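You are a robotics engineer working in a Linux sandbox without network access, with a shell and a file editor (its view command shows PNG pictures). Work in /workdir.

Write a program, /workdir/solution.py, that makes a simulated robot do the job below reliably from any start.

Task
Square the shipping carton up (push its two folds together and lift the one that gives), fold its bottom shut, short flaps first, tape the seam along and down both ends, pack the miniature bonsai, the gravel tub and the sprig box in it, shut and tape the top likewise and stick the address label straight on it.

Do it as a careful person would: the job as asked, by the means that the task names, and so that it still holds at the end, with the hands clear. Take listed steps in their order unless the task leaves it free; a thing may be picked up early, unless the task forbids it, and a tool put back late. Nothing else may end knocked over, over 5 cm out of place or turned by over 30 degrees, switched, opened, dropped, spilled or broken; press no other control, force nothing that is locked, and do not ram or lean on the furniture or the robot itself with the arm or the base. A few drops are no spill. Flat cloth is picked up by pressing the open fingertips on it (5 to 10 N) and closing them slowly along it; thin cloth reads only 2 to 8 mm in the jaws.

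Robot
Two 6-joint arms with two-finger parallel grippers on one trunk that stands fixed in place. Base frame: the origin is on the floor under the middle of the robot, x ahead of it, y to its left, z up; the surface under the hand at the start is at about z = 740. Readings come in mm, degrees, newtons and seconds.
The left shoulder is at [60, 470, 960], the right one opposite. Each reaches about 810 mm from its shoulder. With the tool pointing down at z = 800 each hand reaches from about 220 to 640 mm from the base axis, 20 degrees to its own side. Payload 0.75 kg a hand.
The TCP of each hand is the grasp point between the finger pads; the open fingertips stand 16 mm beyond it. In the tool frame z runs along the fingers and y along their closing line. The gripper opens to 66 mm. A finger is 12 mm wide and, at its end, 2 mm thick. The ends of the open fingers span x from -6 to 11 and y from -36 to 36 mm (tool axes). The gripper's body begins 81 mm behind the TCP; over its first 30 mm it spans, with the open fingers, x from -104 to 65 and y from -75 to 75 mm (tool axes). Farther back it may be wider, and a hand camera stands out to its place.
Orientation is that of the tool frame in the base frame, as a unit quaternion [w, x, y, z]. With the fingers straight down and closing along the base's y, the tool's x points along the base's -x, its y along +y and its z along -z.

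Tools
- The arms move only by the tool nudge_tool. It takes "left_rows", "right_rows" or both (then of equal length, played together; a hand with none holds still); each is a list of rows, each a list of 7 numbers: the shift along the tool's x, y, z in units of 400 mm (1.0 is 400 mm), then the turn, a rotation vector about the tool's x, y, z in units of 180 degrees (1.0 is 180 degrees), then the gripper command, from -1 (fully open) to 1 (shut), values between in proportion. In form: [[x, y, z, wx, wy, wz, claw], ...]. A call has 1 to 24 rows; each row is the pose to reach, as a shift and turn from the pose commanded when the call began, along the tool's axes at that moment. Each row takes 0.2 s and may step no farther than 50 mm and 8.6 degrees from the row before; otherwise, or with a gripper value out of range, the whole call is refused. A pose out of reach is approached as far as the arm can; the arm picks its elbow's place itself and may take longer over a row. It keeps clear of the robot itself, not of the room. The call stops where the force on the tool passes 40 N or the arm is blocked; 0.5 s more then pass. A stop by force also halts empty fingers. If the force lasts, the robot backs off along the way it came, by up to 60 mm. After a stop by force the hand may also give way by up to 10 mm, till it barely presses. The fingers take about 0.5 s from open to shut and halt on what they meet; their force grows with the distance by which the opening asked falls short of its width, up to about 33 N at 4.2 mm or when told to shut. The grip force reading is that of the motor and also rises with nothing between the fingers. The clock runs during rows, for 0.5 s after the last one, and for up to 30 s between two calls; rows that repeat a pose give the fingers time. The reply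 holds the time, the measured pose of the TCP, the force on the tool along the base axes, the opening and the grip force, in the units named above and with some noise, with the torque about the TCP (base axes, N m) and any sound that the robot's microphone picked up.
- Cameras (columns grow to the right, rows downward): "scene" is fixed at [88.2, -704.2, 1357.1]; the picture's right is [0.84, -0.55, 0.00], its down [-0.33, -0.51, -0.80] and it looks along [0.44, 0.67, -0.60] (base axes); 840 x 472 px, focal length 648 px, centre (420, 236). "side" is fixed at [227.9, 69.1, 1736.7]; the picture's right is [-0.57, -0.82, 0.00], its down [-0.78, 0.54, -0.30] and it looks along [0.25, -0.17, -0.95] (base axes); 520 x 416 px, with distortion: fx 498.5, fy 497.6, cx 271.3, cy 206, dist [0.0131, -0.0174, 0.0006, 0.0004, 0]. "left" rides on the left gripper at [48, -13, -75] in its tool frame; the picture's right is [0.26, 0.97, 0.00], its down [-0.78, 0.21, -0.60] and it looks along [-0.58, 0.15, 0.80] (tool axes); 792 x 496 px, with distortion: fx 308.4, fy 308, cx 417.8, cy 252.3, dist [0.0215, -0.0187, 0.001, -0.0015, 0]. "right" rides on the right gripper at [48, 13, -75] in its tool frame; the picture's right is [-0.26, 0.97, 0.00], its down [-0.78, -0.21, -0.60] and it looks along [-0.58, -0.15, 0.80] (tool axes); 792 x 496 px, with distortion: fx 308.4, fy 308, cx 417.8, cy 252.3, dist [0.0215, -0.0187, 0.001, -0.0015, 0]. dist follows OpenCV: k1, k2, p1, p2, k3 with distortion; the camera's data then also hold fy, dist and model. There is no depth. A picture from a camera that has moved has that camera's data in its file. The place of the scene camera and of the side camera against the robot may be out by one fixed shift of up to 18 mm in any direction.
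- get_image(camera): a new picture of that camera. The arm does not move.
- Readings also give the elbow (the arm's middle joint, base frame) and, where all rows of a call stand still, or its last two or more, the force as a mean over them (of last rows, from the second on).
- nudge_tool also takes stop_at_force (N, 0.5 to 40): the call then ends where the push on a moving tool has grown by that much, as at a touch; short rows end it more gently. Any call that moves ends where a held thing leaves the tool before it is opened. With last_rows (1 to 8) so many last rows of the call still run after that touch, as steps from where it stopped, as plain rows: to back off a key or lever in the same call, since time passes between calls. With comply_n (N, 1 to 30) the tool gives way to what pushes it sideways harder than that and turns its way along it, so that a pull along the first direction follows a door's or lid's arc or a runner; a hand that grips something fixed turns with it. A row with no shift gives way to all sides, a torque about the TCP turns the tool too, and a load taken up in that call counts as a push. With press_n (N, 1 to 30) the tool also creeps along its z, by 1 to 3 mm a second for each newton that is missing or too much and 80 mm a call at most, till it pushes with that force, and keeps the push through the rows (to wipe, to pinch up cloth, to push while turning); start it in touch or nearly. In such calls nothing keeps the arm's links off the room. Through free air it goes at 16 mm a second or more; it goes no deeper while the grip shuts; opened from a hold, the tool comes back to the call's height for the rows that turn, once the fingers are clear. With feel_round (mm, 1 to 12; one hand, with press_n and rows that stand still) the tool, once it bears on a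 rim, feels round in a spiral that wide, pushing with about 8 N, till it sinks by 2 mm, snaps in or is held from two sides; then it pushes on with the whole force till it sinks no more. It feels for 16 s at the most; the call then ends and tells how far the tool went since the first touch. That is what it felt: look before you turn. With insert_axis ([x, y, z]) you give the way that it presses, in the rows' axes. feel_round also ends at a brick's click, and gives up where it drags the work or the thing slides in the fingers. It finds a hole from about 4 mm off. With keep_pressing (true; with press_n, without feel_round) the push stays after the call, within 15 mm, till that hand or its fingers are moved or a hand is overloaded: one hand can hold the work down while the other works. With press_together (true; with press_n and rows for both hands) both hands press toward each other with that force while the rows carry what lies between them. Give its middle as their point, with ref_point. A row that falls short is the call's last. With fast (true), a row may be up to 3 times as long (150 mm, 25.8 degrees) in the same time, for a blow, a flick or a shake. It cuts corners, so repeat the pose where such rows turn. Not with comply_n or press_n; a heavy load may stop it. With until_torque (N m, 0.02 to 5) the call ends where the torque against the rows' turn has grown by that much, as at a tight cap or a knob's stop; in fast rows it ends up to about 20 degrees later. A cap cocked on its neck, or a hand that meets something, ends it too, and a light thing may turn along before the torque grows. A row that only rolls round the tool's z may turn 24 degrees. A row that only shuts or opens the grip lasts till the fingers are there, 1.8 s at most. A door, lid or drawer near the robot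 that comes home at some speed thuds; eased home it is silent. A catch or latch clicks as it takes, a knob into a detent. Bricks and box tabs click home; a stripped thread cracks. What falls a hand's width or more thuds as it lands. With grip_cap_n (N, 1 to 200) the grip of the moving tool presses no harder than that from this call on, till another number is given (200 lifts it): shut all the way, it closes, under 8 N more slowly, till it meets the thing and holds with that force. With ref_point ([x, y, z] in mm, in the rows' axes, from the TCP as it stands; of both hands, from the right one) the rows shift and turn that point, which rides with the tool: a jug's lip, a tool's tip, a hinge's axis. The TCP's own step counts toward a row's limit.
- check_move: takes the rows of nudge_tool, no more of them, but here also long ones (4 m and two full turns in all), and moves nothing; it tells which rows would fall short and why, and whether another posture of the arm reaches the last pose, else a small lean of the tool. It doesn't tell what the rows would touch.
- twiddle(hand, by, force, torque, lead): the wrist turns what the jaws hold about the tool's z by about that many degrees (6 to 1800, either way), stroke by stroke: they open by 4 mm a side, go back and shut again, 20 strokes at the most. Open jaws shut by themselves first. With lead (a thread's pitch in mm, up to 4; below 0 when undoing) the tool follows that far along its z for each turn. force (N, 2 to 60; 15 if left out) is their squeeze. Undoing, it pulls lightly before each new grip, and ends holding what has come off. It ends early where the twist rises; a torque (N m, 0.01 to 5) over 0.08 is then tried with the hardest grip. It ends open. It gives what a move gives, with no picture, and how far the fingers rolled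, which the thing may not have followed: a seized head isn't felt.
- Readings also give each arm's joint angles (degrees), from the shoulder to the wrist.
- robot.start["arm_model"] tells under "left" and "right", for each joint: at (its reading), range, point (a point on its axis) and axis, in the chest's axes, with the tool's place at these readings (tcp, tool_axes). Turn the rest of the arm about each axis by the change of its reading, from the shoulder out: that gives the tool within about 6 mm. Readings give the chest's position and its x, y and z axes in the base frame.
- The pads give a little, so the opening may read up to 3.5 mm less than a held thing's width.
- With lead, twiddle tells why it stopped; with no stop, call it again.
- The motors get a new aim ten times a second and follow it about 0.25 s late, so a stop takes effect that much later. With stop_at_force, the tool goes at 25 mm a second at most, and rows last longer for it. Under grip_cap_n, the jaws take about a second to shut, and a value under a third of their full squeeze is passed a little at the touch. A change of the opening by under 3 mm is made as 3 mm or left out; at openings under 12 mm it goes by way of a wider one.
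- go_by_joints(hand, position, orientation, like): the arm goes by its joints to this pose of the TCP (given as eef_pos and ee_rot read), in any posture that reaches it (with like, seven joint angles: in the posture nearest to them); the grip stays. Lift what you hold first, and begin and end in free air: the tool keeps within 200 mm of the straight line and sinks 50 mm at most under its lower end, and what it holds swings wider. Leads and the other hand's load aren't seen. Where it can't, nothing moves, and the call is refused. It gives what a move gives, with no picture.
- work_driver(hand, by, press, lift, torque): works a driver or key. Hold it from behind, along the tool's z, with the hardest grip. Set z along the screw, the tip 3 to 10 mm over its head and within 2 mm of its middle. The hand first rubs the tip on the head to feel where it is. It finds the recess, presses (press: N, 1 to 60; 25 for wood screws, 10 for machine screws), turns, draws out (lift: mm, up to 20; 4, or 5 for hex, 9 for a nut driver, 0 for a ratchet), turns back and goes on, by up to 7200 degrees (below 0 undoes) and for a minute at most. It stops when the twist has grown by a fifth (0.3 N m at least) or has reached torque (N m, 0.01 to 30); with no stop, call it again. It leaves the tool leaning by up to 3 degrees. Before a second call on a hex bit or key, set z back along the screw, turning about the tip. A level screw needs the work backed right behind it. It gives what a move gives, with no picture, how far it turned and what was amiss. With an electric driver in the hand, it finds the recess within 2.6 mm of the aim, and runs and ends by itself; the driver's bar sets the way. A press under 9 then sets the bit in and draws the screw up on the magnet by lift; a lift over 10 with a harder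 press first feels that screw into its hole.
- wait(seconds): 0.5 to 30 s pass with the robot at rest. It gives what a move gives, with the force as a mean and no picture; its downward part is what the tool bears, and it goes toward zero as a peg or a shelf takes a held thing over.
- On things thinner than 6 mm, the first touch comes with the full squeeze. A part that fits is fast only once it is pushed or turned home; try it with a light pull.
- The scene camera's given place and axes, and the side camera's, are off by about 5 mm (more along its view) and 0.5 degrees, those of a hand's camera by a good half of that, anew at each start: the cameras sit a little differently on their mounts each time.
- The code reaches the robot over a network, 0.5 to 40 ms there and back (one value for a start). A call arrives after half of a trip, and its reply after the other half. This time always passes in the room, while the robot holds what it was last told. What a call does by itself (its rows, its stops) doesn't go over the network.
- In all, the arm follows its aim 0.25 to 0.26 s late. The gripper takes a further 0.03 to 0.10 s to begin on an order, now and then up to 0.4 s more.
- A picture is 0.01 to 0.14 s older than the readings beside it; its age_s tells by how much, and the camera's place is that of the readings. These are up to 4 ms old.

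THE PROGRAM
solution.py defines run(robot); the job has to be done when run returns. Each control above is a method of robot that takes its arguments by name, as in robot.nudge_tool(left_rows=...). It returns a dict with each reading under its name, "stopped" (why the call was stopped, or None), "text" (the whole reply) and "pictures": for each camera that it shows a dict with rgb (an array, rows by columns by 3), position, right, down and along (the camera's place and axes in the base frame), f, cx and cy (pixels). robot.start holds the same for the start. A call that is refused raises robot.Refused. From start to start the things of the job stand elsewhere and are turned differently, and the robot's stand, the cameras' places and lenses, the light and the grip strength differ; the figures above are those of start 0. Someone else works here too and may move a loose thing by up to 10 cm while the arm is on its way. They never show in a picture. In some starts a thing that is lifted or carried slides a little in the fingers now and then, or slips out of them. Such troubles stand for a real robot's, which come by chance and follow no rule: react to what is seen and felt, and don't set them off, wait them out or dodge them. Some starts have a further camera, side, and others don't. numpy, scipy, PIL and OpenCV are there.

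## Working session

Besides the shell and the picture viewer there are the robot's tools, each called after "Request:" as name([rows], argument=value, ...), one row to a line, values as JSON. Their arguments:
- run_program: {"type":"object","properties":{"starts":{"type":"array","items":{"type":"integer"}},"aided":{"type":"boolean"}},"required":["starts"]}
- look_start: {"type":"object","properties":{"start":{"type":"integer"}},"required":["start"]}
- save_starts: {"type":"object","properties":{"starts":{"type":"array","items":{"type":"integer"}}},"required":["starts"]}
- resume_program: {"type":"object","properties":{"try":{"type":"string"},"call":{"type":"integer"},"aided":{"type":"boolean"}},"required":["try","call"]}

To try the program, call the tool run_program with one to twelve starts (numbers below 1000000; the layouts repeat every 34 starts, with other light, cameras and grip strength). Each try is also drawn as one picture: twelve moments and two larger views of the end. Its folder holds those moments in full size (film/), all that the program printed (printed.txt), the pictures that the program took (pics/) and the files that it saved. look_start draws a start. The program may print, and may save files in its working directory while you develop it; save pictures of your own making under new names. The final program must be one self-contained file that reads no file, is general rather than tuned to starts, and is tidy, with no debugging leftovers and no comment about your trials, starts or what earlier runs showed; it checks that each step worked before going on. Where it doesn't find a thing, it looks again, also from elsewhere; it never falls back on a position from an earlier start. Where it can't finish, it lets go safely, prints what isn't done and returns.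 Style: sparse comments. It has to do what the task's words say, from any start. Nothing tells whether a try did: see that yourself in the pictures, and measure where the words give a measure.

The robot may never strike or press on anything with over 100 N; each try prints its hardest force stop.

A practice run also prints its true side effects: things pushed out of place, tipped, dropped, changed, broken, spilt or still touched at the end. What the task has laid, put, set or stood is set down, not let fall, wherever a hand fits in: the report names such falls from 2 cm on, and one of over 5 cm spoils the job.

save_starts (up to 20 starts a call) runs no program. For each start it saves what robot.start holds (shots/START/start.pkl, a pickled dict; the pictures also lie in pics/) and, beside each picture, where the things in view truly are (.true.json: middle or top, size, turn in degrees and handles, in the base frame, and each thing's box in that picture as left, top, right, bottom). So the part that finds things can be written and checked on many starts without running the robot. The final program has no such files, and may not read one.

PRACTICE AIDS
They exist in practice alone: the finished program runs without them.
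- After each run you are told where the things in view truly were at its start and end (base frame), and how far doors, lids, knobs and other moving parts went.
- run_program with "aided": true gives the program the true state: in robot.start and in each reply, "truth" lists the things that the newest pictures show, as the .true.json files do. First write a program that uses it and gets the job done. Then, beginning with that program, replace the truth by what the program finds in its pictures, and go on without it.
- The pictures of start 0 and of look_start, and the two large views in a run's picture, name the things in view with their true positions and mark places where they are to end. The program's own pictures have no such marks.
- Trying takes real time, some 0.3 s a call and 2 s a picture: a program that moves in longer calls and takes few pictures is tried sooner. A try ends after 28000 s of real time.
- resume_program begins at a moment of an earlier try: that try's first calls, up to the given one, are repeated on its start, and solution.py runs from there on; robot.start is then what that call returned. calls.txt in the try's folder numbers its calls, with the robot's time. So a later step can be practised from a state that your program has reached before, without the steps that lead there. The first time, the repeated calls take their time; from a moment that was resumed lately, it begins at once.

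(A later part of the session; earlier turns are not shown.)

```bash
cd /workdir && ls && wc -c src/*.py && cat src/h_square.py
```

```text
__pycache__
bak
bd
bx
dev
dr
last
mk
mo
out
pics
runs
shots
solution.py
src
start0
tmp
  6790 src/a_kin.py
 12504 src/b_rig.py
 17982 src/c_see.py
 12799 src/d_find.py
  4974 src/e_plan.py
  8100 src/f_clear.py
  8325 src/g_flaps.py
  8560 src/h_square.py
 13547 src/i_tape.py
  2970 src/j_turn.py
  5157 src/k_pack.py
  3707 src/l_label.py
  3891 src/y_run.py
109306 total

#: Squaring the carton up
def low_tip(R): return R[:,2]*TIP-np.sign(R[2,1])*R[:,1]*35
def pry_pose(carton,hand,style,inward=0.,up=0.):
    """The lower fingertip before the ledge of the lower flap (left) or before the fold that gives (right)."""
    turn,roll=style
    if hand=='right': R=orient(carton.head+163+turn,31,roll); return carton.at(274-inward,-112,up)-low_tip(R),R
    R=orient(carton.head+45+turn,33,roll)
    return carton.at(0,inward-142,up)-low_tip(R)-R[:,0]*6*np.sign(R[:,0]@carton.v),R
def backstop_pose(carton,style,back=0.):
    """The shut left hand at the fold that stays on the table."""
    turn,roll=style
    return by_tip(carton.at(-110-back,-turn,1.5),orient(carton.head+turn,41,roll))
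def fold_pose(carton,shear,back=0.):
    """The open right hand behind the fold that gives."""
    return carton.at(121+150*cos(shear)+back,0,max(22.3,3.5+150*sin(shear))),orient(carton.head+180,80+24*ramp(shear,45,75),180)
def shear_pose(carton,hand,style,back=0.,askew=0.):
    """A hand pinching a long flap of the standing carton near the end on its side."""
    turn,roll=style
    if hand=='right': p,R=carton.flap('front',0,62,0,72),orient(carton.head+180,55+turn,roll)
    else: p,R=carton.flap('back',0,64,0,-62),frame(orient(carton.head,53+turn)[:,2]-carton.v*askew,carton.v)@rz(roll)
    return p-R[:,2]*back,R
def raising(carton,goal,style,t,back=0.):
    """The left hand's pose while it stands the lying carton up at the goal."""
    upright=carton.but(lying=False).toward(goal.but(shear=carton.shear),t); p,R=shear_pose(upright,'left',style,back,.22*(1-t)); M=spin(upright.d*90*(1-t))
    lying=carton.at(75*cos(carton.shear),0,carton.BOARD+75*sin(carton.shear)); mid=lying+(goal.mid-lying)*t
    mid[2]=TABLE+132*sin(90*t)+(lying[2]-TABLE)*cos(90*t)+min(30*t,8)
    return mid+M@(p-upright.mid),M@R
PINCHES=list(product((0,-12,12),(0,180)))
PRY_MOVES=[Move('left',lambda carton,style:[pry_pose(carton,'left',style,*at) for at in((0,60),(0,0),(20,0))],list(product((0,-8),(90,-90))),66),
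 Move('right',lambda carton,style:[pry_pose(carton,'right',style,*at) for at in((0,60),(0,0),(45,58))],list(product((0,15,30),(90,-90))),66)]
PUSH_MOVES=[Move('left',lambda carton,style:[above(backstop_pose(carton,style,12),70),backstop_pose(carton,style,12),backstop_pose(carton,style)],list(product((0,15,25),(90,-90)))),
 Move('right',lambda carton,_:[above(fold_pose(carton,5,16),70),*(fold_pose(carton,shear) for shear in(5,50,98))],gap=66)]
def raise_move(goal): return Move('left',lambda carton,style:[raising(carton.but(shear=max(carton.shear,45)),goal,style,*at) for at in((0,55),(0,0),(.33,0),(.66,0),(1,0))],PINCHES,46)
def shear_move(hand): return Move(hand,lambda carton,style:[shear_pose(carton,hand,style,65),*(shear_pose(carton.but(shear=shear),hand,style) for shear in(carton.shear,148))],PINCHES,44)
def bench(rig,like,moves): return station(rig,moves,like,range(360,451,15),range(-30,91,15),range(-100,-69,5))
def shear_bench(rig): return bench(rig,Carton(385,15,-85,48),[Sweep(*({'shear':shear} for shear in(70,95,120,140))),*map(shear_move,HANDS),*(Move(m.hand,lambda carton,style,m=m:m.path(carton.but(shear=90),style),m.styles,m.gap) for m in FLAP_MOVES)])
def bring_flat(rig):
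    """Pushes the flat carton to where both hands can open it."""
    moves=[*PRY_MOVES,*PUSH_MOVES,raise_move(shear_bench(rig))]
    for _ in range(6):
        goal=station(rig,moves,rig.carton,range(420,556,15),range(-200,-19,15),range(-105,-69,5),lambda goal:first_push(rig,goal))
        if goal is rig.carton: return
        shove(rig,*first_push(rig,goal))
def pry(rig,entry):
    """Pins the lower layer and lifts the free fold, so that the walls keep enough of an angle to be pushed open. Returns the entry height for another try."""
    carton,*styles=approach(rig,*PRY_MOVES); floor={hand:0. for hand in HANDS}
    def at(hand,inward,up): return pry_pose(carton,hand,styles[hand=='right'],inward,up+floor[hand])
    def height(hand): p,R=rig[hand].pose; return (p+low_tip(R))[2]-TABLE-floor[hand]
    rig.move_both({h:at(h,0,12) for h in HANDS},25); rig.settle(*HANDS); rig.move_both({h:at(h,0,-7) for h in HANDS},5)
    floor={h:height(h) for h in HANDS}; DBG('floor',floor,MISS())
    rig.move('left',*at('left',0,entry),step=5); rig.settle('left',tolerance=.7); rig.move('left',*at('left',19,entry),step=4); DBG('in',MISS('left'))
    for up in(3,-2):
        if height('left')<8.5 or up>0: rig.move('left',*at('left',20,up),step=3); DBG('pin',height('left'))
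    pinned=height('left'); between=1.8<pinned<6.5
    if between:
        rig.move('right',*at('right',0,-2)); rig.move('right',*at('right',24,-2),step=4); DBG('under',MISS('right'))
        rig.play({'right':[at('right',24+.8*min(a,12)+142*(1-cos(a)),138*sin(a)) for a in np.arange(1.5,24.1,1.5)]}); DBG_LOOK('lifted'); rig.wait(12)
        rig.move('right',*at('right',38,25),step=6)
    rig.move('left',*at('left',20,pinned+3.5),step=5); rig.move('left',*at('left',-5,pinned+6.5),step=9)
    rig.move('right',*at('right',2,17),step=8); rig.move_both({h:at(h,0,60) for h in HANDS})
    expect(rig,carton.but(shear=2+2*between)); track(rig,('right',),shear=5)
    return entry if between else entry+2*np.sign(4-pinned)
def push_folds(rig):
    """Pushes the two folds together and follows the one that rises."""
    carton,style,_=approach(rig,*PUSH_MOVES); left,right=rig['left'],rig['right']
    rig.move_both({'left':backstop_pose(carton,style,12),'right':fold_pose(carton,5,16)},30); rig.settle(*HANDS,tolerance=1.5)
    rig.move_both({'left':backstop_pose(carton,style),'right':fold_pose(carton,5)},6); shear=5
    for goal,force in((7,3.5),(10,6),(15,7.5),(25,7.5),(45,5.5),(70,4),(98,4)):
        right.exert(-carton.d*force); left.exert(carton.d*min(force,6))
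        rig.play({'left':[left.aim],'right':[fold_pose(carton,a) for a in np.linspace(shear,goal,(goal-shear)//3+3)[1:]]}); shear=goal; DBG_LOOK(goal)
        if norm(right.miss)>35: break
    else: rig.wait(5)
    left.exert(); right.exert()
    rig.play({'left':[left.aim],'right':[fold_pose(carton,a,(shear-a)*.3) for a in np.arange(shear,min(39,shear-6),-5)]})
    rig.withdraw(left=UP*120-carton.d*20,right=UP*90+carton.d*40)
    expect(rig,carton.but(shear=shear/2)); track(rig,shear=20)
def open_tube(rig):
    entry=6
    for attempt in range(6):
        if rig.carton.shear>36: return
        if rig.carton.shear<25:
            bring_flat(rig)
            if rig.carton.shear<3.8 or attempt: entry=pry(rig,entry)
            if not can_make(rig,PUSH_MOVES): bring_flat(rig)
        if rig.carton.shear>3.5: push_folds(rig)
    if rig.carton.shear<=36: raise Trouble('the carton did not open')
def stand_up(rig):
    """Stands the tube on its top flaps."""
    if not rig.carton.lying: return
    open_tube(rig); goal=shear_bench(rig); rest(rig,'right'); carton,style=approach(rig,raise_move(goal))
    rig.move('left',*raising(carton,goal,style,0,42)); rig.settle('left'); rig.move('left',*raising(carton,goal,style,0),step=15); pinch(rig,['left'])
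    rig.play({'left':[raising(carton,goal,style,t) for t in np.linspace(0,1,16)[1:]]}); rig.shift('left',-UP*8,step=4); rig.grip(['left'],44)
    expect(rig,goal.but(shear=carton.shear)); rig.move('left',*shear_pose(rig.carton,'left',style,65),step=20); rig['left'].held=None; track(rig,shear=6)
def square(rig):
    """Shears the tube past square, as far as its creases need to come back to a right angle."""
    stand_up(rig); beyond=50.; goal=shear_bench(rig); within_reach(rig,map(shear_move,HANDS),shear_bench)
    for _ in range(5):
        if abs(rig.carton.shear-90)<3.5: return
        carton,*styles=approach(rig,*map(shear_move,HANDS)); way=np.sign(90-carton.shear)
        def poses(state,back=0.): return {h:shear_pose(state,h,style,back) for h,style in zip(HANDS,styles)}
        def sweep(start,end): rig.play({h:[poses(start.toward(end,t))[h] for t in np.linspace(0,1,int(abs(end.shear-start.shear)/5)+2)[1:]] for h in HANDS})
        rig.move_both(poses(carton,40)); rig.settle(*HANDS); rig.move_both(poses(carton),15); pinch(rig,HANDS); far,upright=goal.but(shear=90+way*beyond),goal.but(shear=90)
        sweep(carton,far); DBG_LOOK('sheared'); rig.wait(3); sweep(far,upright); rig.settle(*HANDS,tolerance=2,tries=2); rig.grip(HANDS,44); rig.move_both(poses(upright,65),20)
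        for hand in HANDS: rig[hand].held=None
        expect(rig,upright); short=way*(90-track(rig,shear=10).shear); beyond=min(beyond+1.5*short,66) if short>0 else 42
    if abs(rig.carton.shear-90)>6: raise Trouble('the carton is not square')
```

```bash
cd /workdir && ./out 103_start32 '.' 200 | head -120
```

```text
# runs/103_start32
== 0 find the things #0
49 share 83 <540,-188,-81.8 s2.0L 0,0,0,0> |T 544,-192 y-82 t0 lw2
57 leaflet=805,-305,-90 tape gun=500,-596,36 label=573,86,-73 sprig box=414,7.2,-70 gravel tub=469,198,0 bonsai=319,-1.7,0 0,246
== 1 make room for the carton #57
60 take gravel tub 468,197,0 |T 474,196,771 y-79 t0 320,0,45,0
63 opening 50
69 parked gravel tub 470,290,9.9 20
73 take bonsai 320,0.5,0 |T 324,-3,783 y-133 t0 300,0,28,0
80 opening 52
86 parked bonsai 320,290,27 20
90 take sprig box 415,9,-70 |T 419,4,757 y110 t0 0,-20,24,0
95 opening 49
101 parked sprig box 550,230,-13.4 105
== 2 open the carton #101
101 station <385,15,-85.0 s48.0 0,0,0,0> 62 45,10,10,10,10,10,10,10,10
101 station <525,-140,-85.0 s2.0L 0,0,0,0> 19.3 1.6,0.5,5,5.4,10
105 track 3 <539,-188,-81.6 s2.0L 0,0,0,0> 98 0.7 |T 544,-192 y-82 t0 
105 shove right 180,49,-3.2 80,0 <537,-138,-84.7 s2.0L 0,0,0,0>
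113 track 3 <540,-136,-85.1 s2.0L 0,0,0,0> 98 0.7 |T 546,-141 y-86 t0 
113 station <525,-110,-85.0 s2.0L 0,0,0,0> 7 9.9,10,5.4,-6.2,10
117 track 3 <541,-136,-85.3 s2.1L 0,0,0,0> 95 0.7 |T 546,-141 y-86 t0 
117 shove right 180,28,0.1 80,0 <539,-109,-85.1 s2.1L 0,0,0,0>
125 track 3 <539,-109,-85.5 s2.1L 0,0,0,0> 98 0.7 |T 544,-113 y-86 t0 
125 station <539,-109,-85.5 s2.1L 0,0,0,0> 7.5 10,9.3,-14.7,5,3.4
132 track 3 <543,-108,-85.7 s1.2L 0,0,0,0> 99 0.6 |T 544,-113 y-86 t0 lw2
137 floor left=-3.5 right=-2.2 l:-0.1,-0.3,3.5 r:1.5,-0.5,4.8
143 in l:-0.6,-2.7,5.8
144 pin 10.5
151 track 3 <543,-108,-85.8 s1.7L 0,0,0,0> 98 0.6 |T 544,-113 y-86 t0 lw2
151 station <385,15,-85.0 s48.0 0,0,0,0> 62 45,10,10,10,10,10,10,10,10
151 station <543,-108,-85.8 s1.7L 0,0,0,0> 4.9 10,9.3,-15,5,1.2
151 station <385,15,-85.0 s48.0 0,0,0,0> 62 45,10,10,10,10,10,10,10,10
151 station <543,-108,-85.8 s1.7L 0,0,0,0> 4.9 10,9.3,-15,5,1.2
157 track 3 <541,-107,-85.7 s0.6L 0,0,0,0> 97 0.6 |T 544,-113 y-86 t0 lw2
163 floor left=-3.7 right=-2.2 l:0.5,-0.1,3.4 r:0.6,-0.8,4.8
166 in l:-1,-0.7,2.7
167 pin 6.3
168 pin 3.3
170 under r:3.1,-6.9,2.6
172 lifted l:1.2,-2.2,7.5 r:-0.5,-4.7,-4.7 |T 551,-101 y-89 t1 kb-1 fb-2 lw17 rb2
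181 track 3 <549,-94,-88.6 s4.4L 0,0,0,0> 95 0.7 |T 551,-100 y-89 t0 kb-1 lw4 rb1
181 station <385,15,-85.0 s48.0 0,0,0,0> 62 45,10,10,10,10,10,10,10,10
181 station <549,-94,-88.6 s4.4L 0,0,0,0> 3.1 5.7,10,-26,-6.2,10
Trouble in the step "open the carton": the right hand cannot reach [ 556. -380.  832.]
open_tube:1051 push_folds:1031 approach:741 go:736 travel:283
204 review <548,-97,-88.0 s5.0L 0,0,0,0> 89 |T kb-1 rb1
204 station <385,15,-85.0 s48.0 0,0,0,0> 62 45,10,10,10,10,10,10,10,10
204 station <548,-97,-88.0 s5.0L 0,0,0,0> 4.8 6.3,9.2,-22,10,-4.7
204 station <385,15,-85.0 s48.0 0,0,0,0> 62 45,10,10,10,10,10,10,10,10
204 station <548,-97,-88.0 s5.0L 0,0,0,0> 4.8 6.3,9.2,-22,10,-4.7
Trouble in the step "open the carton": the right hand cannot reach [ 557. -383.  832.]
open_tube:1051 push_folds:1031 approach:741 go:736 travel:283
240 review <548,-100,-88.2 s5.5L 0,0,0,0> 89 |T 551,-100 y-89 t0 kb-1 rb1
240 station <385,15,-85.0 s48.0 0,0,0,0> 62 45,10,10,10,10,10,10,10,10
240 station <548,-100,-88.2 s5.5L 0,0,0,0> 8 6.2,8.6,-22,10,-3.9
240 station <385,15,-85.0 s48.0 0,0,0,0> 62 45,10,10,10,10,10,10,10,10
240 station <548,-100,-88.2 s5.5L 0,0,0,0> 8 6.2,8.6,-22,10,-3.9
253 track 3 <546,-97,-88.2 s5.4L 0,0,0,0> 91 0.7 |T 551,-100 y-89 t0 kb-1 lw4 rb1
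Trouble in the step "open the carton": stopped in row 1 (left hand): the force on the tool passed its limit at 40 N (the readings are from after the stop); the commanded pose is now the measured one
open_tube:1051 push_folds:1032 settle:234 play:204 check:213
285 review <547,-99,-88.0 s4.9L 0,0,0,0> 90 |T kb-1 rb1
285 station <385,15,-85.0 s48.0 0,0,0,0> 62 45,10,10,10,10,10,10,10,10
285 station <547,-99,-88.0 s4.9L 0,0,0,0> 6.7 6.5,8.7,-21,10,-3.6
285 station <385,15,-85.0 s48.0 0,0,0,0> 62 45,10,10,10,10,10,10,10,10
285 station <547,-99,-88.0 s4.9L 0,0,0,0> 6.7 6.5,8.7,-21,10,-3.6
297 track 3 <547,-96,-88.2 s5.0L 0,0,0,0> 90 0.6 |T 551,-100 y-89 t0 kb-1 lw4 rb1
Trouble in the step "open the carton": stopped in row 1 (left hand): the force on the tool passed its limit at 48 N (the readings are from after the stop); the commanded pose is now the measured one
open_tube:1051 push_folds:1032 settle:234 play:204 check:213
327 review <548,-96,-88.2 s5.6L 0,0,0,0> 89 |T 551,-100 y-89 t0 kb-1 rb1
327 station <385,15,-85.0 s48.0 0,0,0,0> 62 45,10,10,10,10,10,10,10,10
327 station <548,-96,-88.2 s5.6L 0,0,0,0> 4.5 6.1,9.4,-23,10,-5.2
327 station <385,15,-85.0 s48.0 0,0,0,0> 62 45,10,10,10,10,10,10,10,10
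327 station <548,-96,-88.2 s5.6L 0,0,0,0> 4.5 6.1,9.4,-23,10,-5.2
Trouble in the step "open the carton": the right hand cannot reach [ 557. -383.  832.]
open_tube:1051 push_folds:1031 approach:741 go:736 travel:283
Not done: open the carton, stand it up, square it, fold the bottom flaps, tape the bottom, put the tape gun back, turn the carton over, spread the top flaps, pack the items, fold the top flaps, tape t
end 350 705.9
```

```bash
cd /workdir && cat src/e_plan.py src/f_clear.py && cat src/b_rig.py
```

```text
#: Choosing where and how to work
ENOUGH=10.
class Move:
    """A hand's part in a step: its path for a state of the carton, the styles to choose from, its finger gap, the things it may touch and how many of its first poses must stay off the carton."""
    def __init__(self,hand,path,styles=((),),gap=0,skip=(),outside=0): self.hand,self.path,self.styles,self.gap,self.skip,self.outside=hand,path,styles,gap,skip,outside
    def rate(self,rig,carton,style):
        path=self.path(carton,style); balls=hand_balls(self.hand,self.gap); room=rig.rate(self.hand,path,self.gap,('carton','table',*self.skip))
        if room<-20 or not self.outside: return room
        return min(room,(block_gap(carton.block(),np.array([p+balls[:,:3]@R.T for p,R in path[:self.outside]]))-balls[:,3]).min())
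    def best(self,rig,carton,enough=ENOUGH):
        """The rating of the first style whose path is comfortable, or else of the best one, and that style."""
        best=(-np.inf,None)
        for style in self.styles:
            best=max(best,(min(self.rate(rig,carton,style),enough),style),key=lambda option:option[0])
            if best[0]>=enough: break
        return best
def can_make(rig,moves): return all(move.best(rig,rig.carton)[0]>-3 for move in moves)
def room_for(rig,carton):
    points=np.vstack([carton.marks()[0][1]@rz(carton.head).T+spot((carton.x,carton.y)),corners(carton.parts())])
    return min(block_gap(thing,points).min()-10 for name,thing in rig.things.items() if name!='carton')
def footing(rig,carton):
    """Room between the carton and other things, or between its base and the table's edge."""
    if carton.lying: base,overhang=corners(carton.parts()),85
    else: base,overhang=np.array([middle+along*length*t for middle,_,along,length,_ in map(carton.wall,FLAPS) for t in(-.14,.14)]),12*carton.closed_below
    return min(room_for(rig,carton),(base[:,0]-np.polyval(rig.edge,base[:,1])).min()+overhang)
class Sweep:
    """The room that the carton itself needs while it changes its shape."""
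    def __init__(self,*changes): self.changes=changes
    def best(self,rig,carton): return min(room_for(rig,carton.but(**change)) for change in self.changes),None
def station(rig,moves,like,xs,ys,heads,attainable=lambda carton:True):
    """The place for the carton, near the given one, from which the hands make their moves most comfortably."""
    def cost(carton): return np.hypot(carton.x-like.x,carton.y-like.y)/40+abs(carton.head-like.head)/8+5*(carton is not like)
    best=(-30,None); moves=list(moves)
    for carton in sorted([like,*(like.but(x=x,y=y,head=head) for x,y,head in product(xs,ys,heads))],key=cost):
        if ENOUGH-cost(carton)<=best[0]: break
        score=min(ENOUGH,footing(rig,carton))-cost(carton)
        for k,move in enumerate(moves):
            if score<=best[0]: break
            score=min(score,move.best(rig,carton)[0]-cost(carton))
            if score<=best[0]: moves.insert(0,moves.pop(k))
        if score>best[0] and (carton is like or attainable(carton)): best=(score,carton)
    if best[1] is None: raise Trouble('there is no room for the carton')
    DBG('station',best[1],footing(rig,best[1]),[move.best(rig,best[1])[0] for move in moves])
    return best[1]
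def apart(a,b): return np.hypot(a.x-b.x,a.y-b.y)+3*abs(a.head-b.head)
def go(rig,hand,path,gap):
    """Travels to the start of a path, after sending the other hand away if that is in the way."""
    Q=postures(hand,path)[1]
    if Q is not None and not rig[OTHER[hand]].held and rig.clearance(hand,Q[:1],gap,tuple(rig.things))<20: rest(rig,OTHER[hand])
    rig.travel(hand,path[0],gap,path[1:])
def approach(rig,*moves):
    """Brings the hands to the start of their moves and looks again. Returns the carton and each move's style."""
    for attempt in range(5):
        before=rig.carton; styles=[move.best(rig,before)[1] for move in moves]
        for move,style in zip(moves,styles): go(rig,move.hand,move.path(before,style),move.gap)
        rig.settle(*(move.hand for move in moves),tolerance=2.5,tries=1)
        try: track(rig,(),place=3,shear=2)
        except Trouble:
            if attempt<2: track(rig); continue
        if apart(before,rig.carton)<30: return rig.carton,*styles
    raise Trouble('the carton does not stay in one place')
def close_in(rig,hand,name,plan,path_of,gap):
    """Brings a hand before a thing and looks again until it is seen to stay there. Returns its place and what plan made of it."""
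    confirmed=False
    for _ in range(5):
        place=rig.places[name]; planned=plan(place); go(rig,hand,path_of(place,planned),gap); rig.settle(hand,tolerance=2,tries=1)
        seen=locate(rig,rig.look(hand,'scene'),name,place)
        if norm(rig.places[name]-place)<15 and(seen or confirmed): return rig.places[name],planned
        confirmed=not seen and norm(find(rig,name,(hand,))-place)<8
    raise Trouble(f'the {name} does not stay in one place')
def above(pose,height): return pose[0]+UP*height,*pose[1:]

#: Making room
PACKING={'sprig box':(0,36,20),'gravel tub':(21,58,0),'bonsai':(2,34,0)}
CARRYING={'sprig box':24,'gravel tub':45,'bonsai':28}
GYRATION=100.
WIDTH={'sprig box':50,'gravel tub':52,'bonsai':52}
def grasp_pose(place,style,back=0.):
    turn,lean,height,offset=style; head=place[2]+turn; R=orient(head,90+lean)
    return spot(place,height)+level(head)*offset-R[:,2]*back,R
def grasp_styles(hand,name,place,packing=False):
    """Ways to take an item (turn, lean, height, offset), the most natural first."""
    natural=bearing(spot(place)-shoulder(hand))-place[2]
    turns=sorted((0,180) if name=='sprig box' else range(0,360,20),key=lambda turn:abs(wrap(turn-natural)))
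    ways=[(lean,CARRYING[name],offset) for offset in((0,24,-24) if name=='sprig box' else(0,)) for lean in(0,-20,20,-35,35,-48,48)]
    return [(turn,*way) for way in([PACKING[name]] if packing else ways) for turn in turns]
def grasp_move(hand,name,place,packing=False): return Move(hand,lambda _,style:[grasp_pose(place,style,back) for back in(95,0)],grasp_styles(hand,name,place,packing),66,(name,),2)
def parking_line(rig): return min(310,rig.ground[:,1].max()-30)
def best_grasp(rig,hand,name,place,beside=None):
    """How well an item can be taken now, or later with the open carton standing that far beside the parking line."""
    return grasp_move(hand,name,place,bool(beside)).best(rig,Carton(375,parking_line(rig)-beside,-90,closed_below=True).but(front=-20,back=-20) if beside else rig.carton)[0]
def carrying(place,goal,style,lift):
    n=int(max(norm((goal-place)[:2])/35,abs(goal[2]-place[2])/7))+2
    return [above(grasp_pose(place+(goal-place)*t,style),lift) for t in np.linspace(0,1,n)]
def take(rig,hand,name,plan):
    """Takes hold of an item. plan gives the style, and whatever goes with it, for the item's place; that is returned."""
    place,planned=close_in(rig,hand,name,plan,lambda place,planned:[grasp_pose(place,planned[0],back) for back in(95,0)],66); style=planned[0]
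    DBG('take',name,place,TRUE(name),style); rig.move(hand,*grasp_pose(place,style,60)); rig.move(hand,*grasp_pose(place,style),step=15); rig.settle(hand,tolerance=1.5)
    rig.grip([hand],0,6,10); DBG('opening',rig[hand].opening)
    if not -12<rig[hand].opening-WIDTH[name]<8: rig.grip([hand],66); raise Trouble(f'the {name} was missed')
    del rig.things[name]; rig[hand].hold(name,(0,0,25,45)); rig[hand].exert(UP); rig[hand].taken_at=rig[hand].aim
    return planned
def set_down(rig,hand,pose):
    rig.move(hand,*above(pose,4),step=15); rig[hand].exert(); rig.move(hand,*above(pose,-2))
    if rig[hand].miss[2]>12: raise Trouble(f'the {rig[hand].held} does not go down')
    rig.grip([hand],66); rig[hand].hold(None)
def put_back(rig,hand):
    name,pose=rig[hand].held,rig[hand].taken_at
    rig.travel(hand,above(pose,110),None,[pose]); set_down(rig,hand,pose); note(rig,name,rig.places[name]); rig.withdraw(**{hand:-pose[1][:,2]*70})
def parking(rig,hand,name,place):
    """The style of grasp, a good place out of the way and the height for carrying an item there. The right hand only passes items on."""
    others=[thing for other,thing in rig.things.items() if other!=name]; radius=norm(THINGS[name].bounds[0][1][:2]); skip=(name,'table')
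    def room(points): return np.min([block_gap(thing,points) for thing in others],0)
    line=parking_line(rig) if hand=='left' else 70; points=rig.ground[(room(rig.ground+UP*9)>radius+8)&(rig.ground[:,1]>=line-70)]
    cost=norm(points-spot(place),axis=1)+6*np.maximum(80-room(points+UP*9),0)+5*np.maximum(line-points[:,1],0)*(hand=='left')
    least=min(5,best_grasp(rig,hand,name,place)); move=grasp_move(hand,name,place)
    styles=[style for style in move.styles if move.rate(rig,rig.carton,style)>=least][:3]
    for beside,point,turn in product((245,290),points[np.argsort(cost)[:120]],(0,30,-30,60,-60)):
        lift=20 if room(np.linspace(spot(place,20),point+UP*20,20))[2:].min()>=radius else 105
        swing=bearing(point-shoulder(hand))-bearing(spot(place)-shoulder(hand)); goal=np.array([*point[:2],place[2]+swing+turn])
        for style in styles if best_grasp(rig,'left',name,goal,beside*(hand=='left'))>=7 else():
            if rig.rate(hand,carrying(place,goal,style,lift)[::3]+[grasp_pose(goal,style,back) for back in(0,70)],66,skip)>=least-2: return style,goal,lift
    raise Trouble(f'there is no place for the {name}')
def make_room(rig):
    """Moves the items to the left, away from where the carton is worked on."""
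    parked=[]
    for _ in range(8):
        names=[name for name in ITEMS if name in rig.things and (name not in parked and rig.places[name][1]<parking_line(rig)-15 or best_grasp(rig,'left',name,rig.places[name],290)<3)]
        if not names: return
        hand,name=max(product(HANDS,sorted(names,key=lambda name:-rig.places[name][1])),key=lambda job:min(1,best_grasp(rig,*job,rig.places[job[1]])))
        style,goal,lift=take(rig,hand,name,lambda place:parking(rig,hand,name,place))
        path=carrying(rig.places[name],goal,style,lift); rig.move(hand,*path[0],step=20); rig.play({hand:path}); set_down(rig,hand,grasp_pose(goal,style))
        note(rig,name,goal); rig.move(hand,*grasp_pose(goal,style,70),step=25); parked+=[name]*(hand=='left'); DBG('parked',name,goal,lift)
    raise Trouble('the items are still in the way')
def shoved(carton,side,length,turn,t=1.):
    """The flat carton part way through a push along one of its axes."""
    head=carton.head+turn*t; x,y,_=carton.at(75,0,0)+level(carton.head+side+turn*t/2)*length*t-level(head)*75
    return carton.but(x=x,y=y,head=head)
def shoving(carton,side,length,turn,style):
    """Open fingertips push an edge, as far off its middle as the turn calls for."""
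    def pose(t,back=0.):
        now=shoved(carton,side,length,turn,t); head=now.head+side; depth=(136 if side%180 else 188)+back
        return by_tip(now.at(75,0,4.5)-level(head)*depth-level(head+90)*GYRATION**2*np.radians(turn)/length,orient(head,*style))
    return [above(pose(0,14),55),pose(0,14),*(pose(t) for t in np.linspace(0,1,int(length/12)+3)),pose(1,14),above(pose(1,14),55)]
def shove_plans(carton,goal):
    """Sequences of one or two pushes (side, length, turn) that bring the flat carton to its goal, best first."""
    way=goal.at(75,0,0)-carton.at(75,0,0); wanted=goal.head-carton.head; plans=[]
    for side,corner,share in product((0,90,180,270),(90,-90),(1,.5,0)):
        sides,turns=(side,side+corner),(wanted*share,wanted*(1-share)); state=carton; plan=[]
        lengths=np.linalg.solve(np.array([level(carton.head+sides[k]+(turns[0]+wanted*k)/2)[:2] for k in(0,1)]).T,way[:2])
        for push,length,turn in zip(sides,lengths,turns):
            plan=plan+[(push,max(length,8,GYRATION**2*np.radians(abs(turn))/(135 if push%180 else 85)),turn)]; state=shoved(state,*plan[-1])
            if apart(state,goal)<min(16,apart(carton,goal)-6): plans.append((apart(state,goal)+8*len(plan),plan))
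    return [plan for _,plan in sorted(plans)]
def shover(rig,carton,push):
    """The move for a push, if a hand can make it and the carton meets nothing on its way."""
    if min(footing(rig,shoved(carton,*push,t)) for t in(.3,.6,1))<min(0,footing(rig,carton)): return None
    moves=(Move(hand,lambda carton,style:shoving(carton,*push,style)[::2],list(product((80,65,95,50,110),(0,180))),66) for hand in HANDS[::-1])
    return next((move for move in moves if move.best(rig,carton)[0]>=2),None)
def first_push(rig,goal):
    """The first push of a feasible way to the goal, and its move."""
    for push,*later in shove_plans(rig.carton,goal):
        move=shover(rig,rig.carton,push)
        if move and(not later or shover(rig,shoved(rig.carton,*push),later[0])): return push,move
def shove(rig,push,move):
    hand=move.hand; carton,style=approach(rig,move); path=shoving(carton,*push,style); DBG('shove',hand,push,style,shoved(carton,*push))
    rig.move(hand,*path[1],step=25); rig.settle(hand,tolerance=2); rig.play({hand:path[2:-2]}); rig.settle(hand,tolerance=2,tries=2)
    rig.play({hand:path[-2:]}); expect(rig,shoved(carton,*push)); track(rig,(hand,))

#: Moving the soft arms
class Arm:
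    """One arm: what it was told, what it should reach, and the errors of its joints, its camera and its stand."""
    def __init__(self,hand,reading):
        self.hand=hand; self.error=np.zeros(18); self.gap=66.; self.taken_at=None
        self.update(reading); self.forget(); self.hold(None); camera=reading['pictures'][hand]; p,R=self.read
        self.lens=(R.T@(np.array(camera['position'])-p),R.T@camera_axes(camera))
    def update(self,reading):
        w,x,y,z=reading[self.hand+'_ee_rot']
        self.read=(np.array(reading[self.hand+'_eef_pos'],float),Rotation.from_quat([x,y,z,w]).as_matrix())
        self.angles=self.refined(np.delete(reading[self.hand+'_joint angles'],2),*self.read)
        self.opening=reading[self.hand+'_opening']; self.force=np.array(reading[self.hand+'_force'],float)
    def refined(self,q,p,R):
        """Joint readings sharpened by the finer reading of the tool's pose."""
        rough,axes=fk(self.hand,q); J=jacobian(self.hand,q); J[:3]*=5
        error=np.r_[(p-rough)/200,np.radians(spin_of(R@axes.T))]
        return q+np.degrees(np.linalg.solve(J.T@J+.01*np.eye(6),J.T@error))
    def forget(self):
        self.told=self.read; self.lost=True; self.goal=None; self.bias=np.zeros(6); self.way=np.zeros(6); self.exert()
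    def hold(self,name,*load): self.held,self.load,self.width=name,load,self.opening if name else 0
    def exert(self,force=(0,0,0),torque=(0,0,0)): self.wrench=np.r_[force,torque].astype(float)
    @property
    def q(self): return self.angles+self.error[:6]
    @property
    def pose(self): return mounted(self.hand,self.error[12:],*fk(self.hand,self.q))
    @property
    def aim(self): return self.goal or self.pose
    @property
    def miss(self): return self.pose[0]-self.aim[0]
    def give(self,direction):
        """Millimetres that the tool yields for each newton along a direction."""
        lever=direction@jacobian(self.hand,self.q)[:3]
        return 1000*(lever*lever/STIFFNESS).sum()
    def solved(self,p,R,near): return ik(self.hand,*mounted(self.hand,-self.error[12:],p,R),near)
    def reaches(self,pose):
        q=self.solved(*pose[:2],self.q)
        return q is not None and abs(q[4])>=8 and (q>Q_LOW).all() and (q<Q_HIGH).all()
    def line(self,p,R=None,gap=None,step=40.):
        p0,R0=self.aim; turn=np.zeros(3) if R is None else spin_of(R0.T@R)
        n=int(max(1,np.ceil(norm(p-p0)/step),np.ceil(norm(turn)/7)))
        return [(p0+(p-p0)*k/n,R0@spin(turn*k/n),gap) for k in range(1,n+1)]
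    def toward(self,p,R=None,step=40.): return list(takewhile(self.reaches,self.line(p,R,step=step))) or[self.aim]
    def commands(self,path):
        """Poses to ask for so that the tool truly follows the path and exerts its wrench."""
        q=moved=self.q; out=[]
        for p,R,*gap in path:
            q=self.solved(p,R,q)
            if q is None or abs(q[4])<6 or (q<Q_LOW-6).any() or (q>Q_HIGH+6).any(): raise Trouble(f'the {self.hand} hand cannot reach {np.round(p)}')
            sag,friction=slack(self.hand,q); going=np.abs(q-moved)>.06
            self.way=np.where(going,np.sign(q-moved),self.way*.7); moved=np.where(going,q,moved)
            strain=np.degrees(jacobian(self.hand,q).T@self.wrench/STIFFNESS)
            asked=np.clip(q-self.error[:6]-sag+friction*self.way+self.bias+strain,Q_LOW+.3,Q_HIGH-.3)
            out.append((*fk(self.hand,asked),gap[0] if gap else None))
        self.goal=tuple(path[-1][:2])
        return out

class Rig:
    """Both arms, the cameras and the things that the arms must keep clear of."""
    def __init__(self,robot):
        self.robot=robot; self.arms={hand:Arm(hand,robot.start) for hand in HANDS}
        self.things={}; self.places={}; self.packed=[]; self.carton=self.gun=self.gun_home=None; self.gun_out=self.label_laid=False; self.edge=self.ground=None; self.heard=''; self.scene_error=np.zeros(6); self.tints={}
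    def __getitem__(self,hand): return self.arms[hand]
    def call(self,control,**arguments):
        try: reply=getattr(self.robot,control)(**arguments)
        except self.robot.Refused as refusal: raise Trouble(f'{control} was refused: {refusal}')
        for arm in self.arms.values(): arm.update(reply)
        self.heard+=' '+(reply.get('heard') or '')
        return reply
    def wait(self,seconds): self.call('wait',seconds=seconds)
    def play(self,paths,**options):
        """Runs a path of (position, orientation, finger gap) for one hand or both together."""
        n=max(map(len,paths.values())); asked={h:self[h].commands(path+path[-1:]*(n-len(path))) for h,path in paths.items()}
        rows={h:[] for h in paths}; last={h:self[h].told for h in paths}
        for k in range(n):
            steps={h:(asked[h][k][0]-last[h][0],spin_of(last[h][1].T@asked[h][k][1])) for h in paths}
            m=int(max(max(norm(shift)/49,norm(turn)/8.4) for shift,turn in steps.values()))+1
            for h,(shift,turn) in steps.items():
                rows[h]+=[(last[h][0]+shift*j/m,last[h][1]@spin(turn*j/m),asked[h][k][2]) for j in range(1,m+1)]; last[h]=asked[h][k]
        n=len(rows[h])
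        for batch in np.array_split(np.arange(n),(n+23)//24):
            arguments={}
            for h in paths:
                arm=self[h]; p0,R0=arm.told; arguments[h+'_rows']=[]
                for p,R,gap in(rows[h][k] for k in batch):
                    arm.gap=arm.gap if gap is None else gap
                    row=(*((p-p0)@R0/400),*(spin_of(R0.T@R)/180),np.clip(1-arm.gap/33,-1,1))
                    arguments[h+'_rows'].append([float(value) for value in row])
                arm.told=(p,R)
            self.check(self.call('nudge_tool',**arguments,**options),paths)
    def check(self,reply,moved):
        """Raises Trouble if a move was stopped or fell well short, or if a hand has lost what it held."""
        shortfalls=[float(mm)+2*float(turn) for mm,turn in re.findall(r'short by ([\d.]+) mm and ([\d.]+)',reply['text'])]
        short=max(shortfalls,default=99*('out of reach' in reply['text'])); why=reply['stopped'] or 'a pose was out of reach'*(short>8)
        for hand,arm in self.arms.items():
            if why and(hand in moved or hand in why): arm.forget()
            elif short and hand in moved: arm.lost=True
            if hand in why and 'left the tool' in why or arm.opening<arm.width-12: why=why or f'the {arm.held} has slipped out'; self.lose(hand)
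        if why: raise Trouble(why)
    def lose(self,hand):
        """Notes that a thing has slipped out of a hand, and about where."""
        arm=self[hand]
        if arm.held in self.places and arm.held not in self.things:
            p,R=arm.pose; self.places[arm.held]=np.r_[(p+R@np.vstack(arm.load)[:,:3].mean(0))[:2],self.places[arm.held][2]]
        arm.hold(None); arm.gap=66.
    def move(self,hand,p,R=None,gap=None,step=40.): self.play({hand:self[hand].line(p,R,gap,step)})
    def shift(self,hand,by,gap=None,step=40.): self.move(hand,self[hand].aim[0]+by,None,gap,step)
    def move_both(self,poses,step=40.): self.play({h:self[h].line(*pose,step=step) for h,pose in poses.items()})
    def withdraw(self,step=25.,**shifts):
        """Takes the push off hands and shifts them, each as far as it can go."""
        for hand in shifts: self[hand].exert()
        self.play({h:self[h].toward(self[h].aim[0]+by,step=step) for h,by in shifts.items()})
    def grip(self,hands,gap,rows=4,force=200): self.play({h:[(*self[h].aim,gap)]*rows for h in hands},grip_cap_n=force)
    def settle(self,*hands,tolerance=1.,tries=4,most=1.5):
        """Trims the joints' aim until the tools stand where they should."""
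        for _ in range(tries):
            off=[self[h] for h in hands if norm(self[h].miss)>tolerance]
            if not off: break
            for arm in off: arm.bias=np.clip(arm.bias+.85*(arm.solved(*arm.aim,arm.q)-arm.q),-most,most)
            self.play({arm.hand:[arm.aim] for arm in off})
    def hop(self,hand,q):
        """Goes by the joints, which also makes the commanded pose known again."""
        arm=self[hand]; asked=np.clip(q-arm.error[:6]-slack(hand,q)[0],Q_LOW+.3,Q_HIGH-.3); p,R=fk(hand,asked); x,y,z,w=Rotation.from_matrix(R).as_quat().tolist()
        self.call('go_by_joints',hand=hand,position=p.tolist(),orientation=[w,x,y,z],like=np.insert(asked,2,0).tolist())
        arm.told=(p,R); arm.goal=mounted(hand,arm.error[12:],*fk(hand,q)); arm.lost=False
    def clearance(self,hand,Q,gap=None,skip=(),alone=False):
        """Distance from the arm to the table, the trunk, the known things and the other arm, for each posture."""
        arm,other=self[hand],self[OTHER[hand]]; centres,radii=arm_balls(hand,Q,arm.gap if gap is None else gap,arm.load)
        gaps=[block_gap(thing,centres) for name,thing in self.things.items() if name not in skip]
        gaps.append(np.maximum(centres[...,0]-174,centres[...,2]-846)+8+30*alone)
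        gaps.append(np.maximum(norm(centres[...,:2]-shoulder(hand)[:2],axis=-1)-105,centres[...,2]-1020)+999*(np.arange(len(radii))>=len(radii)-8))
        if 'table' not in skip: gaps.append(centres[...,2]-TABLE)
        if not alone:
            (others,),sizes=arm_balls(other.hand,other.q,other.gap,other.load)
            squares=(centres**2).sum(-1)[...,None]-2*centres@others.T+(others**2).sum(-1)
            gaps.append((np.sqrt(np.maximum(squares,0))-sizes).min(-1)-10)
        return (np.min(gaps,0)-radii).min(1)
    def rate(self,hand,path,gap=0,skip=('carton','table'),enough=15):
        """How comfortably a hand can follow a path; below zero it cannot."""
        room,Q=postures(hand,path)
        return room if Q is None else min(room,self.clearance(hand,Q,gap,skip,True).min(),enough)
    def route(self,hand,start,end,gap,room=25.):
        """A way through joint space, found with two random trees."""
        ends=self.clearance(hand,np.array([start,end]),gap)-3; rng=np.random.default_rng(1)
        def span(a,b): return norm((a-b)*[8,8,6,3,4,1.5],axis=-1)
        def free(a,b):
            Q=np.linspace(a,b,int(span(a,b)/22)+2); needed=np.minimum(ends[0]+room/250*span(Q,start),ends[1]+room/250*span(Q,end))
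            return (self.clearance(hand,Q,gap)>=np.minimum(room,needed)).all()
        if free(start,end): return [start,end]
        low=[-60,-80,22,-170,min(16,start[4],end[4]),-170]; trees=([[start]],[[end]])
        for k in range(1500):
            scatter=rng.normal(size=6)*[8,12,12,20,15,20]*rng.uniform(.3,1.5+k/200)
            q=np.clip(start+(end-start)*rng.choice([0,1,rng.random()])+scatter,low,Q_HIGH-8); joined=[]
            for tree in trees:
                branch=min(tree,key=lambda way:span(way[-1],q))
                if free(branch[-1],q): tree.append(branch+[q]); joined.append(branch)
            if len(joined)==2: break
        else:
            if room>8: return self.route(hand,start,end,gap,room-20)
            raise Trouble(f'there is no free way for the {hand} hand')
        way=joined[0]+[q]+joined[1][::-1]
        for _ in range(25):
            i,j=sorted(rng.choice(len(way)-1,2,replace=False)); a,b=(way[n]+(way[n+1]-way[n])*rng.random() for n in(i,j))
            if free(a,b): way=way[:i+1]+[a,b]+way[j+1:]
        return way
    def travel(self,hand,pose,gap=None,then=()):
        """Goes round all known things to a pose, in the posture that suits the path which follows."""
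        arm=self[hand]; room,Q=postures(hand,[pose,*then]); gap=None if arm.held else gap
        if room<-4: raise Trouble(f'the {hand} hand cannot reach {np.round(pose[0])}')
        if arm.lost: self.hop(hand,arm.q)
        way=self.route(hand,arm.q,Q[0],max(arm.gap,gap or 0)); Q=np.vstack([np.linspace(a,b,30) for a,b in zip(way,way[1:])])
        p,R=chains(hand,Q)[2:]; turns=np.degrees(Rotation.from_matrix(R[:-1].transpose(0,2,1)@R[1:]).magnitude())
        cost=np.r_[0,np.cumsum(np.max([norm(np.diff(p,axis=0),axis=1)/40,turns/7.2,np.abs(np.diff(Q,axis=0)).max(1)/11],0)+1e-9)]
        marks=np.linspace(0,cost[-1],int(cost[-1])+2)[1:]; rows=[]; side=np.sign(arm.q[4]); arm.bias=np.zeros(6); arm.exert()
        for q in np.stack([np.interp(marks,cost,joint) for joint in Q.T],1):
            if q[4]*side>=9: rows.append((*fk(hand,q),gap)); continue
            if rows: self.play({hand:rows})
            self.hop(hand,q); rows=[]; side=np.sign(q[4])*(abs(q[4])>=9)
        self.play({hand:rows or [(*pose[:2],gap)]})
    def look(self,*cameras): return [View(self,name,self.robot.get_image(camera=name)['pictures'][name]) for name in cameras]
```

```bash
cd /workdir && ls runs/103_start32 runs/103_start32/film; python3 tmp/v.py 103_start32 180 300
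```

```text
runs/103_start32:
calls.txt
film
film.png
log.pkl
out.txt
pics
printed.txt
solution.py
state.pkl

runs/103_start32/film:
00_0s.png
01_25s.png
02_50s.png
03_87s.png
04_119s.png
05_162s.png
06_204s.png
07_295s.png
08_382s.png
09_544s.png
10_606s.png
11_706s.png
180l 181r 192s 194l 197r 200l 203r 228s 230l 233r 236l 239r 251s 252l 253r 273s 275l 278r 281l 284r 295s 296l 297r
```

```bash
cd /workdir && python3 tmp/v.py 103_start32 2 700 192 251 252 253 && grep -n "" runs/103_start32/calls.txt | sed -n '250,262p' | cut -c1-250
```

```text
250:250 521.2 s nudge_tool
251:251 521.2 s get_image
252:252 521.3 s get_image
253:253 521.3 s get_image
254:254 522.6 s nudge_tool
255:255 523.5 s nudge_tool
256:256 524.8 s nudge_tool
257:257 526.1 s nudge_tool
258:258 527.3 s nudge_tool
259:259 528.4 s nudge_tool
260:260 529.5 s nudge_tool
261:261 530.6 s nudge_tool
262:262 531.3 s go_by_joints
```

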